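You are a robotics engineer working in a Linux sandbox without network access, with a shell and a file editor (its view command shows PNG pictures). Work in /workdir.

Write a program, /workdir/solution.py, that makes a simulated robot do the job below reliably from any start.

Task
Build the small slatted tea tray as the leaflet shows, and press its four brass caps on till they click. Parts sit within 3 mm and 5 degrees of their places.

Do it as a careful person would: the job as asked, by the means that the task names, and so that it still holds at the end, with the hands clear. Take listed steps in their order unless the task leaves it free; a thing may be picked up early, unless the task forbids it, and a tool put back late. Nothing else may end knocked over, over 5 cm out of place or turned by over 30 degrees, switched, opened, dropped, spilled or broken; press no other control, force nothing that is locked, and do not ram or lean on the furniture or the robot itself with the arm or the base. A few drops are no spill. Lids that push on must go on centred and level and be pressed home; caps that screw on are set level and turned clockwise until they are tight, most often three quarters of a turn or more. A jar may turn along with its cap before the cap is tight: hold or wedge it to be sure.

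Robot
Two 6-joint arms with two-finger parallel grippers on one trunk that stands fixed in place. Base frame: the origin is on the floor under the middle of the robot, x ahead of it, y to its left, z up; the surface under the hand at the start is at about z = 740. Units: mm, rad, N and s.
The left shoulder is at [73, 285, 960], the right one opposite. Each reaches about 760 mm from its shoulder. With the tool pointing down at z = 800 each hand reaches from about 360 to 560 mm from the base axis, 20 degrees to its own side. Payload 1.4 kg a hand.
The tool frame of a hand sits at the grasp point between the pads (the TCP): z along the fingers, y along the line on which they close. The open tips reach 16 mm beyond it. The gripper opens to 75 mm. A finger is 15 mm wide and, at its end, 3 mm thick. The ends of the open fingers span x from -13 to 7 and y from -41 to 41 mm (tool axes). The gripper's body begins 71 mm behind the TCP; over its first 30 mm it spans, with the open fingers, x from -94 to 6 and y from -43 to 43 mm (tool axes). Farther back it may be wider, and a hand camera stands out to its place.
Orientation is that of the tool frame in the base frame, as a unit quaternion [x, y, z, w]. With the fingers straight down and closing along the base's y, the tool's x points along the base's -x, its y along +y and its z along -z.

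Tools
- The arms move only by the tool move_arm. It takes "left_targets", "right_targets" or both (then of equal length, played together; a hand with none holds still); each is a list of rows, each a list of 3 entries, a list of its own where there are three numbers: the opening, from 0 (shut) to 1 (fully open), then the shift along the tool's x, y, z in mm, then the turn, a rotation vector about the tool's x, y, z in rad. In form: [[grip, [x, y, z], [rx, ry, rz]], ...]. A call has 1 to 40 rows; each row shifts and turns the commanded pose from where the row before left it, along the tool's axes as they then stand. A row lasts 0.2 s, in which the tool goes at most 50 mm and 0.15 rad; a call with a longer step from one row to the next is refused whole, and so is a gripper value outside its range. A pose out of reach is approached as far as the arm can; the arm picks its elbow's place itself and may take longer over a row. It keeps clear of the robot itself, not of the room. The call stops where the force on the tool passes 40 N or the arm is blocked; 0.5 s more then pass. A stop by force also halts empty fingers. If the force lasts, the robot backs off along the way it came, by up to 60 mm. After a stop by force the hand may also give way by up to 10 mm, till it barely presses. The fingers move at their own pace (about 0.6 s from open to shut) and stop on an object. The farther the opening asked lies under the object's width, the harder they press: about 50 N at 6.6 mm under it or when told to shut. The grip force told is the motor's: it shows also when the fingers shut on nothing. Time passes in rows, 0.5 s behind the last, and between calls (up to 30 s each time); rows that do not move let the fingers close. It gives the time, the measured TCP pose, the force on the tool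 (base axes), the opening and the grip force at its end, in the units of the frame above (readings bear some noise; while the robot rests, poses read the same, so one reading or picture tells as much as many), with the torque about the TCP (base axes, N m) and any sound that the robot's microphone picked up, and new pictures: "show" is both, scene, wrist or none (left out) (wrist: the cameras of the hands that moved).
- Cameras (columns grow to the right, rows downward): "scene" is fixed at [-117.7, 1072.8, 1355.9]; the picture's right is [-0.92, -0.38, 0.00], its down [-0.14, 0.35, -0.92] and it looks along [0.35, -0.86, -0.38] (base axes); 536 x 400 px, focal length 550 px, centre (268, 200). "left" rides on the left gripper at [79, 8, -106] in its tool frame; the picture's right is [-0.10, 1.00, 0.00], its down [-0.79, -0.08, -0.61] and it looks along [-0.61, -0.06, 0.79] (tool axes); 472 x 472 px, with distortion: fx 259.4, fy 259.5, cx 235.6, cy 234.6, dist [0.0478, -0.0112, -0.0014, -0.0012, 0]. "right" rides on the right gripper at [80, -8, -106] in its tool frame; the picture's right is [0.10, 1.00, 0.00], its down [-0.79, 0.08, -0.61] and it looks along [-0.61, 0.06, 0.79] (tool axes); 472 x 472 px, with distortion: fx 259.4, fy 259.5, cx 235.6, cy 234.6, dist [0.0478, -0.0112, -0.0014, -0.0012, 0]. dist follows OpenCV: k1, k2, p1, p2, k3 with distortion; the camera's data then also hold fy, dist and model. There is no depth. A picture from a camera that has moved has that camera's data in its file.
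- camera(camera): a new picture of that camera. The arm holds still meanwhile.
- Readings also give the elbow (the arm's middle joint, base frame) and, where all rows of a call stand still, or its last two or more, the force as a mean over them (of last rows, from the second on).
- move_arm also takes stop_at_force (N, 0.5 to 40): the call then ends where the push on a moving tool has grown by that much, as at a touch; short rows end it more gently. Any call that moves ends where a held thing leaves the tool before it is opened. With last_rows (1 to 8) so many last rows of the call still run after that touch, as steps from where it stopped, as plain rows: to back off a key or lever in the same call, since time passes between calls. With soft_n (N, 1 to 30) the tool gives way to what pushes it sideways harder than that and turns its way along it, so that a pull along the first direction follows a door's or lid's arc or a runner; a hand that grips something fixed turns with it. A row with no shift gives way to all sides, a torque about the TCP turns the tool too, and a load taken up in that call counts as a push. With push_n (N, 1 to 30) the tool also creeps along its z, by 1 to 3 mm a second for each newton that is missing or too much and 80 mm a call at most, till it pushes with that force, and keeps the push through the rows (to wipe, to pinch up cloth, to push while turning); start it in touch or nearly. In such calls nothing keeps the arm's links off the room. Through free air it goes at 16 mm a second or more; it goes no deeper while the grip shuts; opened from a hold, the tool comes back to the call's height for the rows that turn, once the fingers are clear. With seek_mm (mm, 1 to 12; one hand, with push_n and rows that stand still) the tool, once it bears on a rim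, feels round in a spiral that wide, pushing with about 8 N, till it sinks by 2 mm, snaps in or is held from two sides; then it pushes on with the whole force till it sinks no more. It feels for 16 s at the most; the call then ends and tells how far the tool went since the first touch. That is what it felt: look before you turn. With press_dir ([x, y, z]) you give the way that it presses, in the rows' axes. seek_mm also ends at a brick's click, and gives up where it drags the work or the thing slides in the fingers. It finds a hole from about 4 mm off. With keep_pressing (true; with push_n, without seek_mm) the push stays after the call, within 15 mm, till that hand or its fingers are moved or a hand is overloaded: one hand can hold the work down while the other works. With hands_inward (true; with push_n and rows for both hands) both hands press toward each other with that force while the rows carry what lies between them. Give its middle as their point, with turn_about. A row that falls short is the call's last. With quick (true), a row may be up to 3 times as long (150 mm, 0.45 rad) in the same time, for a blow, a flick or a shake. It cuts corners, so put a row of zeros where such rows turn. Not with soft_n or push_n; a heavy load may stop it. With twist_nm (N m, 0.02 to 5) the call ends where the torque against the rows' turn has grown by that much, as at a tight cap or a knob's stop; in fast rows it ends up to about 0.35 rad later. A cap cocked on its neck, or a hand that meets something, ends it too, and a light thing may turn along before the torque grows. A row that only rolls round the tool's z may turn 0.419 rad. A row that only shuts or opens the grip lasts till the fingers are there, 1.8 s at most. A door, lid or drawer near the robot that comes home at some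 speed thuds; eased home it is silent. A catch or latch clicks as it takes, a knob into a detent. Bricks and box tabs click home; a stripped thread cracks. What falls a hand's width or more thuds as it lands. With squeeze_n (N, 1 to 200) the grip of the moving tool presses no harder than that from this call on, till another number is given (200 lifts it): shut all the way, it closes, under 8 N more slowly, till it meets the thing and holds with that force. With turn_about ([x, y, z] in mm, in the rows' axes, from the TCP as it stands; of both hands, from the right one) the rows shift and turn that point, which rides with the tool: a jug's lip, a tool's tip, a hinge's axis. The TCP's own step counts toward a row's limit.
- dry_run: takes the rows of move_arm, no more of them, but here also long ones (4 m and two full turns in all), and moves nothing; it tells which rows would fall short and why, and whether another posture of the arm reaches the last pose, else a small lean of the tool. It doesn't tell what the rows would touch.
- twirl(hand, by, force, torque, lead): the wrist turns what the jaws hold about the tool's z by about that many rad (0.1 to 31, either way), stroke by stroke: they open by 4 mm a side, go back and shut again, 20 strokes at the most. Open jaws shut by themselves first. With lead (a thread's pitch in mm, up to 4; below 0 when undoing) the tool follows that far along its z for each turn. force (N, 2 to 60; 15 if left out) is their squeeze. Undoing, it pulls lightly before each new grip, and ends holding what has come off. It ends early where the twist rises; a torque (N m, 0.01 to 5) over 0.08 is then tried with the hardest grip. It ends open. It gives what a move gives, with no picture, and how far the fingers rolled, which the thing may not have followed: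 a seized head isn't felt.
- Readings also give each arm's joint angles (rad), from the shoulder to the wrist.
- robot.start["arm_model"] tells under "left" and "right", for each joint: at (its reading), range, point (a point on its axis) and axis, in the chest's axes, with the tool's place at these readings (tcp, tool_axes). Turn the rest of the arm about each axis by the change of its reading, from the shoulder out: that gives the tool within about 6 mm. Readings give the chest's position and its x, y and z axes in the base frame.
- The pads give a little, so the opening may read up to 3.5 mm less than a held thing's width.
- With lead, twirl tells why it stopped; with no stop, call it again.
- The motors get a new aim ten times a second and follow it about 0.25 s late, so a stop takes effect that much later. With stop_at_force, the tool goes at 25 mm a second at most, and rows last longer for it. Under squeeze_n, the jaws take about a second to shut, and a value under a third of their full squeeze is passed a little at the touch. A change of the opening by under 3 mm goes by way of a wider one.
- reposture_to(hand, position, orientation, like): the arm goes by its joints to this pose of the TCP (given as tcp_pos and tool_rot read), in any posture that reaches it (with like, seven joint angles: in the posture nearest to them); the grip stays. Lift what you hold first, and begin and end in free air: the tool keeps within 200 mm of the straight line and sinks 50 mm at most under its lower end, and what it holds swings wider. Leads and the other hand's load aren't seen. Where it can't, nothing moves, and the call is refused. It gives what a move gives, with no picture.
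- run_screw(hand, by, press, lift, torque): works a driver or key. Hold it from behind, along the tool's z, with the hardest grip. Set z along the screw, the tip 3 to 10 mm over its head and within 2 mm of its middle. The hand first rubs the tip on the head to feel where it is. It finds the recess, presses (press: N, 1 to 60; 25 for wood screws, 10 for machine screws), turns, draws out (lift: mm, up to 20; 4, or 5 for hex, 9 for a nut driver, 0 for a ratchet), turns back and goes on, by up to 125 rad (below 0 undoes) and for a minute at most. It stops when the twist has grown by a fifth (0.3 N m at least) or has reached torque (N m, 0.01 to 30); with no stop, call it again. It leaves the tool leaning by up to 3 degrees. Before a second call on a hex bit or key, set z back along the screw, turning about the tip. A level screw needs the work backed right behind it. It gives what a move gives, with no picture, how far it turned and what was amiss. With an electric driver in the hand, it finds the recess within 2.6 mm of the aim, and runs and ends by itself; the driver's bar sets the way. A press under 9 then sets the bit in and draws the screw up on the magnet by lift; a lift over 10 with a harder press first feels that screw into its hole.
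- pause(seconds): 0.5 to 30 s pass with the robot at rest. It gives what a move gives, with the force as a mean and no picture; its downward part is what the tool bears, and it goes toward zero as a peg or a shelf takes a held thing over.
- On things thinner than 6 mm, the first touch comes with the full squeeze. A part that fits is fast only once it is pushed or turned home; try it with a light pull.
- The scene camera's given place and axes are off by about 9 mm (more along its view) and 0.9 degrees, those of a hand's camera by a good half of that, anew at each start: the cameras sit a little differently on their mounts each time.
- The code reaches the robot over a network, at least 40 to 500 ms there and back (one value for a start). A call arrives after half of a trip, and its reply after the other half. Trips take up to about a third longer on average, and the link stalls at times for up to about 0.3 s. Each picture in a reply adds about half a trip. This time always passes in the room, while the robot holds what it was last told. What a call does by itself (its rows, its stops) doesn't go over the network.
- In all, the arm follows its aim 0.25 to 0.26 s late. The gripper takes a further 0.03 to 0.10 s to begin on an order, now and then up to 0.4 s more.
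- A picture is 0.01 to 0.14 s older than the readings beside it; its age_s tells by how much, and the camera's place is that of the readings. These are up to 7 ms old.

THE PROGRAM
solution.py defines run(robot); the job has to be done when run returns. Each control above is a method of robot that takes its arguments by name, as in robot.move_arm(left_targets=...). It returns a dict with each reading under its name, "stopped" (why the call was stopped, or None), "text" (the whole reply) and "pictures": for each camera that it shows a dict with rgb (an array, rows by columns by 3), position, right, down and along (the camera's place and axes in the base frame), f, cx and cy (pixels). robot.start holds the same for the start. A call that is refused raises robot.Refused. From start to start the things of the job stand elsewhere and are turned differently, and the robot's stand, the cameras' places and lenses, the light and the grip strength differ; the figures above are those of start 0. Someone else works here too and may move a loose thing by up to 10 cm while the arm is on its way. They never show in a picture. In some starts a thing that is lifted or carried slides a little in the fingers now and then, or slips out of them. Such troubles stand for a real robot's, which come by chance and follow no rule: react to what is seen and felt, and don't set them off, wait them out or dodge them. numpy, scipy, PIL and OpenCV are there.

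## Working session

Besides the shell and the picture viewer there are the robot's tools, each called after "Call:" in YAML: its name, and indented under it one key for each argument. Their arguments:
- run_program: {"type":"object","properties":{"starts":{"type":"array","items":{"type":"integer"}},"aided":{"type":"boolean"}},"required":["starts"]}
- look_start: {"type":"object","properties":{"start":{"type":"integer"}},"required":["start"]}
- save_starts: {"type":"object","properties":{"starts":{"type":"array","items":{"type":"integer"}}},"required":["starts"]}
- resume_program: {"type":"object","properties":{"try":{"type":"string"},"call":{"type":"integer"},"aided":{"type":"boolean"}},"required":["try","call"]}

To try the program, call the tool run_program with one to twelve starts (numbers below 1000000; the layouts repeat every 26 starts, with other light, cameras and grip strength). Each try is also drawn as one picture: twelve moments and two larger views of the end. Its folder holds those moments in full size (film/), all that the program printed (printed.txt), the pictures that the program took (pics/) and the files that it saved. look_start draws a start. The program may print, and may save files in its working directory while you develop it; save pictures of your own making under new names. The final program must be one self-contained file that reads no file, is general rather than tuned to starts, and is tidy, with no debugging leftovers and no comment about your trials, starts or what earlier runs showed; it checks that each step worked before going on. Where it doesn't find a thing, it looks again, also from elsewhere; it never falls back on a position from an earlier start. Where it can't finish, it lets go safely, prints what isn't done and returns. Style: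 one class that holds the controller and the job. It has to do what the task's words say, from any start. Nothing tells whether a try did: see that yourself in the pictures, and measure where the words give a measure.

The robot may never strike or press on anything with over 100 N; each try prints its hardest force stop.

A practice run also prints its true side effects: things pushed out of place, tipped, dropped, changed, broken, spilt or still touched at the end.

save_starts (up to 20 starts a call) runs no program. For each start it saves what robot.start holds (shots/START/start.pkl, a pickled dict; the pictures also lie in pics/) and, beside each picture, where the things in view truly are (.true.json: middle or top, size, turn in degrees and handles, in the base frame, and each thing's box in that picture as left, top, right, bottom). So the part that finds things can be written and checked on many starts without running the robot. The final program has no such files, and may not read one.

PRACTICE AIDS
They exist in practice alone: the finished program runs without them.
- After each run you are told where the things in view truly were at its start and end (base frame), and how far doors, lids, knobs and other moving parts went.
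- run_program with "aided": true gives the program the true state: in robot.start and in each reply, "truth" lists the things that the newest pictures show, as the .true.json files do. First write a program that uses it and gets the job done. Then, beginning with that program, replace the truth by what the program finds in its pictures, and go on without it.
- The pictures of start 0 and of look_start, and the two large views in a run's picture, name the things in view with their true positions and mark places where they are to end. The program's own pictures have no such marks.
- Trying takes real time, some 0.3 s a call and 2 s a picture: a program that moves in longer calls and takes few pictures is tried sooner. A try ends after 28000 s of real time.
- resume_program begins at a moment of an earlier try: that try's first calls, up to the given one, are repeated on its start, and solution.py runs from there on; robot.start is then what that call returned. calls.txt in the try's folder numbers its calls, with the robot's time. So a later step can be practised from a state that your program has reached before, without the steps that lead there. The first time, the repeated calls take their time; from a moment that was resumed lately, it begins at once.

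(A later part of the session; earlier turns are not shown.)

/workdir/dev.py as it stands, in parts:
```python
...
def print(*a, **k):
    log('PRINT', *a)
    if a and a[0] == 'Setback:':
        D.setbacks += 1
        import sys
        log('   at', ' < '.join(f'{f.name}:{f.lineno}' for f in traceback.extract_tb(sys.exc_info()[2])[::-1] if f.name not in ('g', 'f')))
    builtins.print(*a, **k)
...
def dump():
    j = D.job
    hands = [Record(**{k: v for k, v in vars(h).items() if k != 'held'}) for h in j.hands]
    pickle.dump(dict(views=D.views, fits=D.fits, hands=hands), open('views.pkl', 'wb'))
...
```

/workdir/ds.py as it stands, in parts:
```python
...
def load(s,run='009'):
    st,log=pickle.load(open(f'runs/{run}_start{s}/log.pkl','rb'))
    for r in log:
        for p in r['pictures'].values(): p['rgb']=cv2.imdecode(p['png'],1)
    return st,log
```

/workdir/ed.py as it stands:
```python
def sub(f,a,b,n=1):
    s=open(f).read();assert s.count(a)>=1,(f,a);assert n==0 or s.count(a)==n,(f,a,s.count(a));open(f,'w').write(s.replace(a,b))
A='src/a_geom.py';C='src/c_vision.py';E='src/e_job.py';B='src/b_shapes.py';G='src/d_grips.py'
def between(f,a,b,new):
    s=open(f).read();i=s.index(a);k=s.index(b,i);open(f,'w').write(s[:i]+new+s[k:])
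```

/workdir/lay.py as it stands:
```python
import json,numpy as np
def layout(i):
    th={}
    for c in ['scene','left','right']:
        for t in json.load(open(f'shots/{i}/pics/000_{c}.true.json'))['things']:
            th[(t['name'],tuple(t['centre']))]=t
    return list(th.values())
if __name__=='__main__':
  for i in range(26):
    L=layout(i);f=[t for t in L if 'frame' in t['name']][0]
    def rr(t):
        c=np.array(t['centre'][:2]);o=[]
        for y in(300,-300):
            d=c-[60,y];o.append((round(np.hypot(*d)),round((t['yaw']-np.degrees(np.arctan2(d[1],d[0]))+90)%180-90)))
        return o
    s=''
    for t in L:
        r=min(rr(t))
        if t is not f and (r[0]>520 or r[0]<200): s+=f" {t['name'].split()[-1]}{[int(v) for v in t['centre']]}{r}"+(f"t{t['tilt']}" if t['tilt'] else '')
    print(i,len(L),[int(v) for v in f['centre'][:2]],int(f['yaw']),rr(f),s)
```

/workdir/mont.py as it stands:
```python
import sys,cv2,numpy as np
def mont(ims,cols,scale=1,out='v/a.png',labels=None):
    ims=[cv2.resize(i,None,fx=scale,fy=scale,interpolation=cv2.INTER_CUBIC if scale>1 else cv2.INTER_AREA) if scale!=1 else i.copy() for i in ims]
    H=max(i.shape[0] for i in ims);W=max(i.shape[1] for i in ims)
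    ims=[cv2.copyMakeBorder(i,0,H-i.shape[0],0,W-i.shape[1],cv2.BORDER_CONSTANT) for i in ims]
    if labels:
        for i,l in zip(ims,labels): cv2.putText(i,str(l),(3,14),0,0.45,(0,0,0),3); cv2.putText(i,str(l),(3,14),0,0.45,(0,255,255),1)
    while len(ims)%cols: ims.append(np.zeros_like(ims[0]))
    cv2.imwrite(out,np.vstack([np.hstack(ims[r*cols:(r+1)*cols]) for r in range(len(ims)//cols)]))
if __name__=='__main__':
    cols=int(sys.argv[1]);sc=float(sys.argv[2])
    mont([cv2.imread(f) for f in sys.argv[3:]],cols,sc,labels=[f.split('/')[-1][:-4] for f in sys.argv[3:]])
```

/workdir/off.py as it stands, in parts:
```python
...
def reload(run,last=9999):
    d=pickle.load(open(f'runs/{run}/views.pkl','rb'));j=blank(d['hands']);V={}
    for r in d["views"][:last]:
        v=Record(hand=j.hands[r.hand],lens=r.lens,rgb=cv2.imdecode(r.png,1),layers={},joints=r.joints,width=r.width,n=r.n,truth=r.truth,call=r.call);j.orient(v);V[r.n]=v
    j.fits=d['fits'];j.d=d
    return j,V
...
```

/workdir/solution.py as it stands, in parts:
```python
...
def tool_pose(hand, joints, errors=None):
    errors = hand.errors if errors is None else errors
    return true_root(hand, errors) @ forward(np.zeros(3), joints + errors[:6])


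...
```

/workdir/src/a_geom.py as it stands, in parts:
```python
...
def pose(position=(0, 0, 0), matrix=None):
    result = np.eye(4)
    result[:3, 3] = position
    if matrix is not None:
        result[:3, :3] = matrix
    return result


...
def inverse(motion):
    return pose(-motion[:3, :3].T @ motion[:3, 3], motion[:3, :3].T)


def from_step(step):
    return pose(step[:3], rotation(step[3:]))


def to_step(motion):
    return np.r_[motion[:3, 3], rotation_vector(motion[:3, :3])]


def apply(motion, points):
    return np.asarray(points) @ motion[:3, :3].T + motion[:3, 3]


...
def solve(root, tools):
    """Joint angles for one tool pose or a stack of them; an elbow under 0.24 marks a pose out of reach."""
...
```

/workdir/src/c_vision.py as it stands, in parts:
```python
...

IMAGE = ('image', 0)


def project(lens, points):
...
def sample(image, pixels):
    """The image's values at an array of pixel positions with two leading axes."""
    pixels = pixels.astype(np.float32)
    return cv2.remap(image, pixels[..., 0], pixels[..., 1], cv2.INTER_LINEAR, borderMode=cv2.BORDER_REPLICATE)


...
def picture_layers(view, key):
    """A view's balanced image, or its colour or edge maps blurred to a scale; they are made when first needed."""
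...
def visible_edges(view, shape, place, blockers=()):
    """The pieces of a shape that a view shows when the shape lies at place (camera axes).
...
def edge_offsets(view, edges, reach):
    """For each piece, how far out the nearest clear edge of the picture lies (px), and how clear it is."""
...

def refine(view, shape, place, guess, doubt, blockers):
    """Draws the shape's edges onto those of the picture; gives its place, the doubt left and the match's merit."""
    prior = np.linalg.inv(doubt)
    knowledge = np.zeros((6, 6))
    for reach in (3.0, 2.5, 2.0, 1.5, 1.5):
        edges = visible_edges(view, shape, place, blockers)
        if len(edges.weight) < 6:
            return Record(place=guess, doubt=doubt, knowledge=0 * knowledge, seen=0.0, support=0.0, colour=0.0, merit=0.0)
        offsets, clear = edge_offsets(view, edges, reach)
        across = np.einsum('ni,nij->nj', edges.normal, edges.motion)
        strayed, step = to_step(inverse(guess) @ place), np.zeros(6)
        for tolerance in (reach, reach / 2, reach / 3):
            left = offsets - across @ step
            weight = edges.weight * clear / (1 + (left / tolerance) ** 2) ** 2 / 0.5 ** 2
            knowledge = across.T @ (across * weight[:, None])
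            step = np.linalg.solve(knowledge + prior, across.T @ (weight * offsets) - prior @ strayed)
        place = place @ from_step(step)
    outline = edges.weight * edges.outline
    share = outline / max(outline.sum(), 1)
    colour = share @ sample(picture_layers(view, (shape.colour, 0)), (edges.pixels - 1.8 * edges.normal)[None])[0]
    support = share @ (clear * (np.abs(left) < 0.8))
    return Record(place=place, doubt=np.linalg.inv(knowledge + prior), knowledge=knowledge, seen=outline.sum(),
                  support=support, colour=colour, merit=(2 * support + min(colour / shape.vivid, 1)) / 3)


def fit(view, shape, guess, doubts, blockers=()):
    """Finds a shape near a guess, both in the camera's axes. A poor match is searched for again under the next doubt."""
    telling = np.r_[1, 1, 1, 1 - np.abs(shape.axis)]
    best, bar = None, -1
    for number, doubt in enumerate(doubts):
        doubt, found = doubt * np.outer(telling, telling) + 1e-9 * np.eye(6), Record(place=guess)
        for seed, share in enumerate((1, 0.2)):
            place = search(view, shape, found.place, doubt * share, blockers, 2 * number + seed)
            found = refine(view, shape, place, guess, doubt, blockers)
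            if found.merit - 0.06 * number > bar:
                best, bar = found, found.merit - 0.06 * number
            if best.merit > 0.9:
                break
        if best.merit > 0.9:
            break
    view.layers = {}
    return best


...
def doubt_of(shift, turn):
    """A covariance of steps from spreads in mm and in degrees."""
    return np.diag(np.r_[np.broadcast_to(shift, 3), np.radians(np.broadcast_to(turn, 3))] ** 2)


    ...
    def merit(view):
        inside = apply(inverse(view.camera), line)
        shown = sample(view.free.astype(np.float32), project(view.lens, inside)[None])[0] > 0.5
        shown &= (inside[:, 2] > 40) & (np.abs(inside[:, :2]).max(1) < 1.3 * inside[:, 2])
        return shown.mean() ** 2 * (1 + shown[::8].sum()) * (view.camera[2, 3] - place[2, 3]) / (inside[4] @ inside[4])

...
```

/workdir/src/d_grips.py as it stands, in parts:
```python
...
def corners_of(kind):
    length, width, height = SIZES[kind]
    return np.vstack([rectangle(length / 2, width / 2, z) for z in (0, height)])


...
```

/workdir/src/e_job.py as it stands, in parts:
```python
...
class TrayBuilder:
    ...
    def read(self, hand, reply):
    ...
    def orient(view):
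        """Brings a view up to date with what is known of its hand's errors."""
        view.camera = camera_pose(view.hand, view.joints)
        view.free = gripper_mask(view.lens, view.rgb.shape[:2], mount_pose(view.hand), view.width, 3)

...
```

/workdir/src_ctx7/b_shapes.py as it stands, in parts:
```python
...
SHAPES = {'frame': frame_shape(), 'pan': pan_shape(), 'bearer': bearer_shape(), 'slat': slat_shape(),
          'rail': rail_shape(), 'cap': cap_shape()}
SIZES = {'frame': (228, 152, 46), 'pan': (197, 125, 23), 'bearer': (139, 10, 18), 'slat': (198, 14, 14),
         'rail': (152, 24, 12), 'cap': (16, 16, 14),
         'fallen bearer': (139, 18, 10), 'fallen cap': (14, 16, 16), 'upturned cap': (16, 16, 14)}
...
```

```bash
cd /workdir && cat > e3.py <<'EOF'
from ed import *
between(C,'def refine(','def fit(','''def refine(view, shape, place, guess, doubt, blockers):
    """Draws the shape's edges onto those of the picture; gives its place, the doubt left and the match's merit.

    Blur and glare make an outline look swollen or shrunk; that is a seventh unknown, lest it be taken for distance.
    """
    prior, swell = np.linalg.inv(doubt), 0.0
    for reach in (3.0, 2.5, 2.0, 1.5, 1.5):
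        edges = visible_edges(view, shape, place, blockers)
        if len(edges.weight) < 6:
            return Record(place=guess, doubt=doubt, knowledge=0 * prior, seen=0.0, support=0.0, colour=0.0, merit=0.0)
        offsets, clear = edge_offsets(view, edges, reach)
        across = np.c_[np.einsum('ni,nij->nj', edges.normal, edges.motion), edges.outline]
        strayed, step = to_step(inverse(guess) @ place), np.r_[np.zeros(6), swell]
        for tolerance in (reach, reach / 2, reach / 3):
            left = offsets - across @ step
            weight = edges.weight * clear / (1 + (left / tolerance) ** 2) ** 2 / 0.5 ** 2
            normal = across.T @ (across * weight[:, None])
            normal[:6, :6] += prior
            normal[6, 6] += SWELL ** -2
            step = np.linalg.solve(normal, across.T @ (weight * offsets) - np.r_[prior @ strayed, 0])
        place, swell = place @ from_step(step[:6]), step[6]
    outline = edges.weight * edges.outline
    share = outline / max(outline.sum(), 1)
    colour = share @ sample(picture_layers(view, (shape.colour, 0)), (edges.pixels - 1.8 * edges.normal)[None])[0]
    support, doubt = share @ (clear * (np.abs(left) < 0.8)), np.linalg.inv(normal)[:6, :6]
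    return Record(place=place, doubt=doubt, knowledge=np.linalg.inv(doubt) - prior, seen=outline.sum(), swell=swell,
                  support=support, colour=colour, merit=(2 * support + min(colour / shape.vivid, 1)) / 3)


''')
sub(C,"IMAGE = ('image', 0)\n","IMAGE = ('image', 0)\nSWELL = 0.4\n")
EOF
python3 e3.py; cat > t38.py <<'EOF'
# held fits with a wide prior: errors relative to the frame in the same view
exec(open('off.py').read())
import collections
def tru(v,kind,place):
    mid=apply(place,Z*(33 if kind=='frame' else SIZES[kind][2]/2))
    c=[t for t in v.truth if kind in t['name'] and 'board' not in t['name'] and 'centre' in t]
    if not c: return None
    t=min(c,key=lambda t:np.linalg.norm(mid-t['centre']));return mid-t['centre'],t
DATA=[]
for run in sys.argv[1:]:
    j,V=reload(run);last=None;count=0
    F={f.n:f for f in j.fits if f.kind=='frame' and f.who=='observe_frame' and f.merit>.9}
    for f in j.fits:
        if f.who=='observe_loose': count=0
        if f.who=='observe_held' and f.n in F and f.kind!='pan':
            count+=1
            if count>2: continue
            v=V[f.n];v.hand.errors=f.errors;j.orient(v)
            ef=tru(v,'frame',F[f.n].place);e=tru(v,f.kind,f.place)
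            if ef is None or e is None: continue
            # true pose: position from truth; pitch = that of the part as it was taken (flat) is unknown, use tilt
            guess=pose(ef[0]-e[0])@f.place
            DATA.append((run,f.n,f.kind,Record(lens=v.lens,rgb=v.rgb,free=v.free,camera=v.camera,layers={}),guess,e[1]['tilt'],e[0]-ef[0]))
pickle.dump(DATA,open('held.pkl','wb'));print(len(DATA))
EOF
python3 t38.py 028_start{1,3,5,7,12,17,18,24} 026_start{2,7,12}; cat > t39.py <<'EOF'
exec(open('off.py').read())
DATA=pickle.load(open('held.pkl','rb'))
np.set_printoptions(precision=2)
for kind in ('slat','bearer','rail','cap'):
  D_=[d for d in DATA if d[2]==kind]
  print(kind,len(D_),'old rel err mean',np.mean([d[6] for d in D_],0),'sd',np.std([d[6] for d in D_],0))
  for SWELL in (1e-3,.4):
    R=[]
    for run,n,k,v,guess,tilt,old in D_:
        g=inverse(v.camera)@guess
        f=refine(v,SHAPES[k],g,g,doubt_of((3,1,3),(.5,2,1)),[]);f=refine(v,SHAPES[k],f.place,g,doubt_of((3,1,3),(.5,2,1)),[]);v.layers={}
        p=v.camera@f.place;s=to_step(inverse(guess)@p);a=np.sign(inverse(g)[0,3]*-1) if False else np.sign((p[:3,0]@v.camera[:3,1])*-1)
        R.append((s[0]*a,s[2],np.degrees(np.arcsin(p[2,0]))*a if tilt==0 else np.nan,f.swell,np.sqrt(f.doubt[2,2]),np.degrees(np.sqrt(f.doubt[4,4])),f.merit))
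    R=np.array(R);print('  swell',SWELL,'[x z pitch swell sdz sdpitch merit] mean',np.nanmean(R,0),'sd',np.nanstd(R,0)[:4])
    if SWELL>.1:
        print('   per run swell',[f"{r[4:]}:{np.mean([x[3] for x,d in zip(R,D_) if d[0]==r]):.2f}/{np.mean([x[1] for x,d in zip(R,D_) if d[0]==r]):.1f}" for r in sorted({d[0] for d in D_})])
EOF
python3 t39.py
```

```text
154
slat 77 old rel err mean [ 0.11 -0.02 -0.92] sd [0.63 0.58 1.86]
  swell 0.001 [x z pitch swell sdz sdpitch merit] mean [ 0.14  0.91  0.19 -0.    1.06  0.7   0.96] sd [0.53 1.9  1.15 0.  ]
  swell 0.4 [x z pitch swell sdz sdpitch merit] mean [ 0.16  1.11  0.23 -0.02  1.68  0.71  0.96] sd [0.53 1.47 1.24 0.15]
   per run swell ['start12:0.01/1.6', 'start2:0.12/1.9', 'start7:0.06/0.3', 'start1:0.02/1.9', 'start12:-0.08/1.0', 'start17:0.02/0.3', 'start18:-0.11/-0.3', 'start24:-0.12/2.6', 'start3:-0.22/1.9', 'start5:-0.11/0.8', 'start7:0.07/0.6']
bearer 44 old rel err mean [ 0.38 -0.1   0.42] sd [0.63 0.57 0.89]
  swell 0.001 [x z pitch swell sdz sdpitch merit] mean [-0.19  0.67  0.1   0.    0.22  0.2   0.94] sd [0.77 1.09 0.52 0.  ]
  swell 0.4 [x z pitch swell sdz sdpitch merit] mean [-0.39  0.33 -0.1   0.09  0.37  0.23  0.94] sd [0.78 1.24 1.05 0.12]
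   per run swell ['start12:0.06/0.8', 'start2:0.13/0.1', 'start7:0.03/0.6', 'start1:0.11/0.3', 'start12:0.18/-0.9', 'start17:0.05/0.3', 'start18:0.04/0.1', 'start24:0.02/1.5', 'start3:0.18/0.8', 'start5:-0.02/1.3', 'start7:0.10/-0.5']
rail 16 old rel err mean [ 1.79 -0.21 -0.63] sd [1.04 0.48 0.52]
  swell 0.001 [x z pitch swell sdz sdpitch merit] mean [-0.7  -0.25  0.12 -0.    0.19  0.15  0.85] sd [0.67 0.51 0.66 0.  ]
  swell 0.4 [x z pitch swell sdz sdpitch merit] mean [-0.54  0.09  0.27 -0.14  0.48  0.22  0.84] sd [0.78 0.93 0.71 0.18]
   per run swell ['start2:-0.55/-0.0', 'start1:0.01/-0.5', 'start17:-0.15/1.0', 'start18:-0.12/0.3', 'start24:-0.20/-0.2']
cap 17 old rel err mean [ 0.44 -0.02  0.44] sd [0.74 0.55 1.14]
  swell 0.001 [x z pitch swell sdz sdpitch merit] mean [-0.11  0.2  -0.08  0.    1.31  1.97  0.8 ] sd [0.66 1.02 0.   0.  ]
  swell 0.4 [x z pitch swell sdz sdpitch merit] mean [-0.15  0.14 -0.08  0.01  1.94  1.97  0.81] sd [0.58 0.71 0.   0.09]
   per run swell ['start2:0.05/0.3', 'start1:-0.02/-0.5', 'start17:-0.00/0.6', 'start18:-0.01/0.0', 'start24:-0.02/-0.3']
```

```bash
cd /workdir && cat > t40.py <<'EOF'
exec(open('off.py').read())
def tru(v,kind,place):
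    mid=apply(place,Z*(33 if kind=='frame' else SIZES[kind][2]/2))
    c=[t for t in v.truth if kind in t['name'] and 'board' not in t['name'] and 'centre' in t]
    t=min(c,key=lambda t:np.linalg.norm(mid-t['centre']));return mid-t['centre'],t
run,a,b=sys.argv[1],int(sys.argv[2]),int(sys.argv[3])
j,V=reload(run)
for f in j.fits:
    if a<=f.n<=b and f.who in('observe_held','observe_loose'):
        v=V[f.n];e,t=tru(v,f.kind,f.place);p=f.place;s=np.sign(-p[:3,0]@v.camera[:3,1])
        print(f.n,f.who[8:],f.kind,'err',e,'pitch(far up) %.1f'%(np.degrees(np.arcsin(p[2,0]))*s),'roll %.1f'%np.degrees(np.arcsin(p[2,1])),'true tilt',t['tilt'],t['foot_top_z'],'est',np.ptp(apply(p,corners_of(f.kind))[:,2]).round(1))
EOF
python3 t40.py 028_start12 49 58; python3 t40.py 028_start3 70 83; python3 - <<'EOF'
exec(open('/workdir/off.py').read())
mont(['runs/028_start12/v053.jpg','runs/028_start12/v054.jpg'],2,.8)
EOF
```

```text
49 loose bearer err [-0.22  2.14 -2.37] pitch(far up) -2.3 roll -0.4 true tilt 0 [748.0, 766.0] est 23.7
50 loose bearer err [0.05 1.22 1.78] pitch(far up) -1.2 roll -1.0 true tilt 0 [748.0, 766.0] est 21.2
51 held bearer err [0.46 0.74 2.89] pitch(far up) -2.8 roll 0.6 true tilt 1 [796.0, 814.0] est 24.8
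52 held bearer err [-0.8  -0.47  2.65] pitch(far up) 0.4 roll -0.1 true tilt 3 [826.0, 851.0] est 19.1
53 held bearer err [-0.29  0.23  2.81] pitch(far up) 0.0 roll -0.5 true tilt 2 [789.0, 812.0] est 18.1
54 held bearer err [-0.82 -0.26  3.15] pitch(far up) -0.7 roll -0.2 true tilt 2 [787.0, 810.0] est 19.6
55 held bearer err [-0.41  0.18  3.8 ] pitch(far up) 0.0 roll 0.0 true tilt 3 [789.0, 814.0] est 18.1
56 held bearer err [-0.42 -0.34  2.92] pitch(far up) -0.1 roll 0.1 true tilt 3 [788.0, 813.0] est 18.2
57 held bearer err [-1.14  0.4   3.68] pitch(far up) -0.1 roll -0.2 true tilt 3 [787.0, 812.0] est 18.2
58 held bearer err [-0.77 -0.27  3.67] pitch(far up) -0.1 roll -0.3 true tilt 3 [788.0, 813.0] est 18.2
70 loose slat err [-0.79  3.42  0.38] pitch(far up) -1.6 roll 0.9 true tilt 0 [748.0, 762.0] est 19.6
71 loose slat err [-1.19  4.52 -0.05] pitch(far up) -0.3 roll 1.2 true tilt 0 [748.0, 762.0] est 15.3
72 held slat err [-0.35  4.27  1.15] pitch(far up) 0.6 roll 0.2 true tilt 0 [793.0, 807.0] est 16.0
73 held slat err [ 1.58  0.78 -2.69] pitch(far up) 1.2 roll 0.5 true tilt 1 [831.0, 849.0] est 18.1
74 held slat err [ 1.47  0.57 -1.25] pitch(far up) 0.5 roll 1.0 true tilt 2 [785.0, 805.0] est 16.0
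75 held slat err [ 1.04  0.43 -3.2 ] pitch(far up) -0.9 roll -0.3 true tilt 4 [794.0, 820.0] est 17.2
76 held slat err [ 1.34  0.54 -2.91] pitch(far up) -0.7 roll -0.2 true tilt 4 [791.0, 819.0] est 16.6
79 loose slat err [-0.47  5.05 -1.19] pitch(far up) -1.9 roll 0.1 true tilt 0 [748.0, 762.0] est 20.6
80 loose slat err [-0.71  5.13 -0.41] pitch(far up) -0.4 roll 0.5 true tilt 0 [748.0, 762.0] est 15.5
81 held slat err [0.13 4.59 1.44] pitch(far up) 0.1 roll -0.4 true tilt 0 [794.0, 809.0] est 14.4
82 held slat err [ 0.45  3.06 -2.78] pitch(far up) 0.8 roll 0.7 true tilt 1 [831.0, 847.0] est 17.0
83 held slat err [ 0.25  2.8  -2.56] pitch(far up) 1.1 roll 0.9 true tilt 1 [796.0, 813.0] est 18.0Traceback (most recent call last):
  File "<stdin>", line 2, in <module>
  File "/workdir/mont.py", line 3, in mont
    ims=[cv2.resize(i,None,fx=scale,fy=scale,interpolation=cv2.INTER_CUBIC if scale>1 else cv2.INTER_AREA) if scale!=1 else i.copy() for i in ims]
         ~~~~~~~~~~^^^^^^^^^^^^^^^^^^^^^^^^^^^^^^^^^^^^^^^^^^^^^^^^^^^^^^^^^^^^^^^^^^^^^^^^^^^^^^^^^^^^^^^
cv2.error: OpenCV(4.12.0) :-1: error: (-5:Bad argument) in function 'resize'
> Overload resolution failed:
>  - src is not a numpy array, neither a scalar
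>  - Expected Ptr<cv::UMat> for argument 'src'
```

```bash
cd /workdir && cat > t41.py <<'EOF'
# dataset of picks of run 028: views, tool at closing, truth
exec(open('off.py').read())
OLD={};exec(open('runs/028_start3/solution.py').read().split('# ================================================================ DEV')[0] if glob.glob('runs/028_start3/solution.py') else open('solution.py').read().split('# ================================================================ DEV')[0],OLD)
def tru(v,kind,place):
    mid=apply(place,Z*(33 if kind=='frame' else SIZES[kind][2]/2))
    c=[t for t in v.truth if kind in t['name'] and 'board' not in t['name'] and 'centre' in t]
    if not c: return None,None
    t=min(c,key=lambda t:np.linalg.norm(mid-t['centre']));return mid-t['centre'],t
def lite(v,f):
    v.hand.errors=f.errors;j.orient(v)
    return Record(lens=v.lens,png=cv2.imencode('.png',v.rgb)[1],free=np.packbits(v.free),camera=v.camera,tool=tool_pose(v.hand,v.joints),n=v.n,width=v.width)
DATA=[]
for run in sys.argv[1:]:
    j,V=reload(run);F=[f for f in j.fits if f.who in('observe_loose','observe_held','observe_frame')]
    for i in range(len(F)-7):
        a,b,c,d,e,d2,e2=F[i:i+7]
        if [x.who[8:] for x in(a,b,c,d,e)]!=['loose','loose','held','held','frame'] or a.kind not in('slat','bearer','rail','cap') or e.merit<.8: continue
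        ea,ta=tru(V[a.n],a.kind,a.place)
        if ta is None or ta['tilt']: continue
        A,B,C,D_=[lite(V[x.n],x) for x in(a,b,c,d)]
        v=V[b.n];g=inverse(v.camera)@b.before
        r=OLD['refine'](v,OLD['SHAPES'][a.kind],inverse(v.camera)@b.place,g,b.doubt[0],[]);v.layers={}
        level=round((ta['foot_top_z'][0]-740)/8)*8+740
        H=Record(low=np.zeros(2),fine=np.full((2,2),float(level)))
        p=Record(kind=a.kind,place=b.place,doubt=r.doubt);OLD['settle'](H,p,v.camera[:3,3])
        close=p.place@inverse(inverse(C.tool)@c.before)
        eh,th=tru(V[d.n],a.kind,d.place);ef,_=tru(V[e.n],'frame',e.place)
        if th is None or ef is None: continue
        DATA.append(Record(run=run,kind=a.kind,start=a.before,level=level,views=(A,B,C,D_),close=close,others=a.others,true_mid=np.array(th['centre'])+ef,true_range=np.diff(th['foot_top_z'])[0],old=d.place,loose_true=np.array(ta['centre'])))
pickle.dump(DATA,open('picks.pkl','wb'));print(len(DATA),[sum(d.kind==k for d in DATA) for k in('slat','bearer','rail','cap')])
EOF
ls runs/028_start3 | grep -v "^v[0-9]"; grep -c SWELL solution.py; python3 t41.py 028_start{1,3,5,7,12,17,18,24}
```

```text
calls.txt
film
film.png
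log.txt
pics
printed.txt
solution.py
views.pkl
0
76 [41, 13, 7, 15]
```

```bash
cd /workdir; ls; wc -l src/*; cat mk.sh
```

```text
allmock.sh
base.py
cal009.pkl
dev.py
dev_old.py
devbase.py
ds.py
e1.py
e2.py
e3.py
ed.py
ev.pkl
exp2.py
exp3.py
exp4.py
exp5.py
fit0.py
held.pkl
kin.py
lay.py
lg.sh
m1.pkl
m1.py
m2.py
m3.py
m4.py
m5.py
m_a.txt
m_b.txt
mem.txt
mk.sh
mock.py
mont.py
o1.py
o2.py
o3.py
o4.py
o5.py
o6.py
o7.py
off.py
opts.py
picks.pkl
pics
plot.py
plotlay.py
runs
sg.pkl
shots
solution.py
src
src_ctx5
src_ctx6
src_ctx7
start0
t1.py
t10.py
t11.py
t12.py
t13.py
t14.py
t15.py
t16.py
t17.py
t18.py
t19.py
t2.py
t20.py
t21.py
t22.py
t23.py
t24.py
t25.py
t26.py
t27.py
t28.py
t29.py
t3.py
t30.py
t31.py
t32.py
t33.py
t34.py
t35.py
t36.py
t37.py
t38.py
t39.py
t4.py
t40.py
t41.py
t5.py
t6.py
t7.py
t8.py
t9.py
v
vd.py
vis0.py
world.py
   163 src/a_geom.py
   178 src/b_shapes.py
   521 src/c_vision.py
   245 src/d_grips.py
   833 src/e_job.py
  1940 total
#!/bin/bash
# mk.sh [opts.py] : dev build ; mk.sh final : final build
cd /workdir
if [ "$1" = final ]; then cat src/[a-e]_*.py > solution.py; else cat src/[a-e]_*.py dev.py ${1:-opts.py} > solution.py; fi
python3 -c "import ast;ast.parse(open('solution.py').read())" && wc -l solution.py
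```

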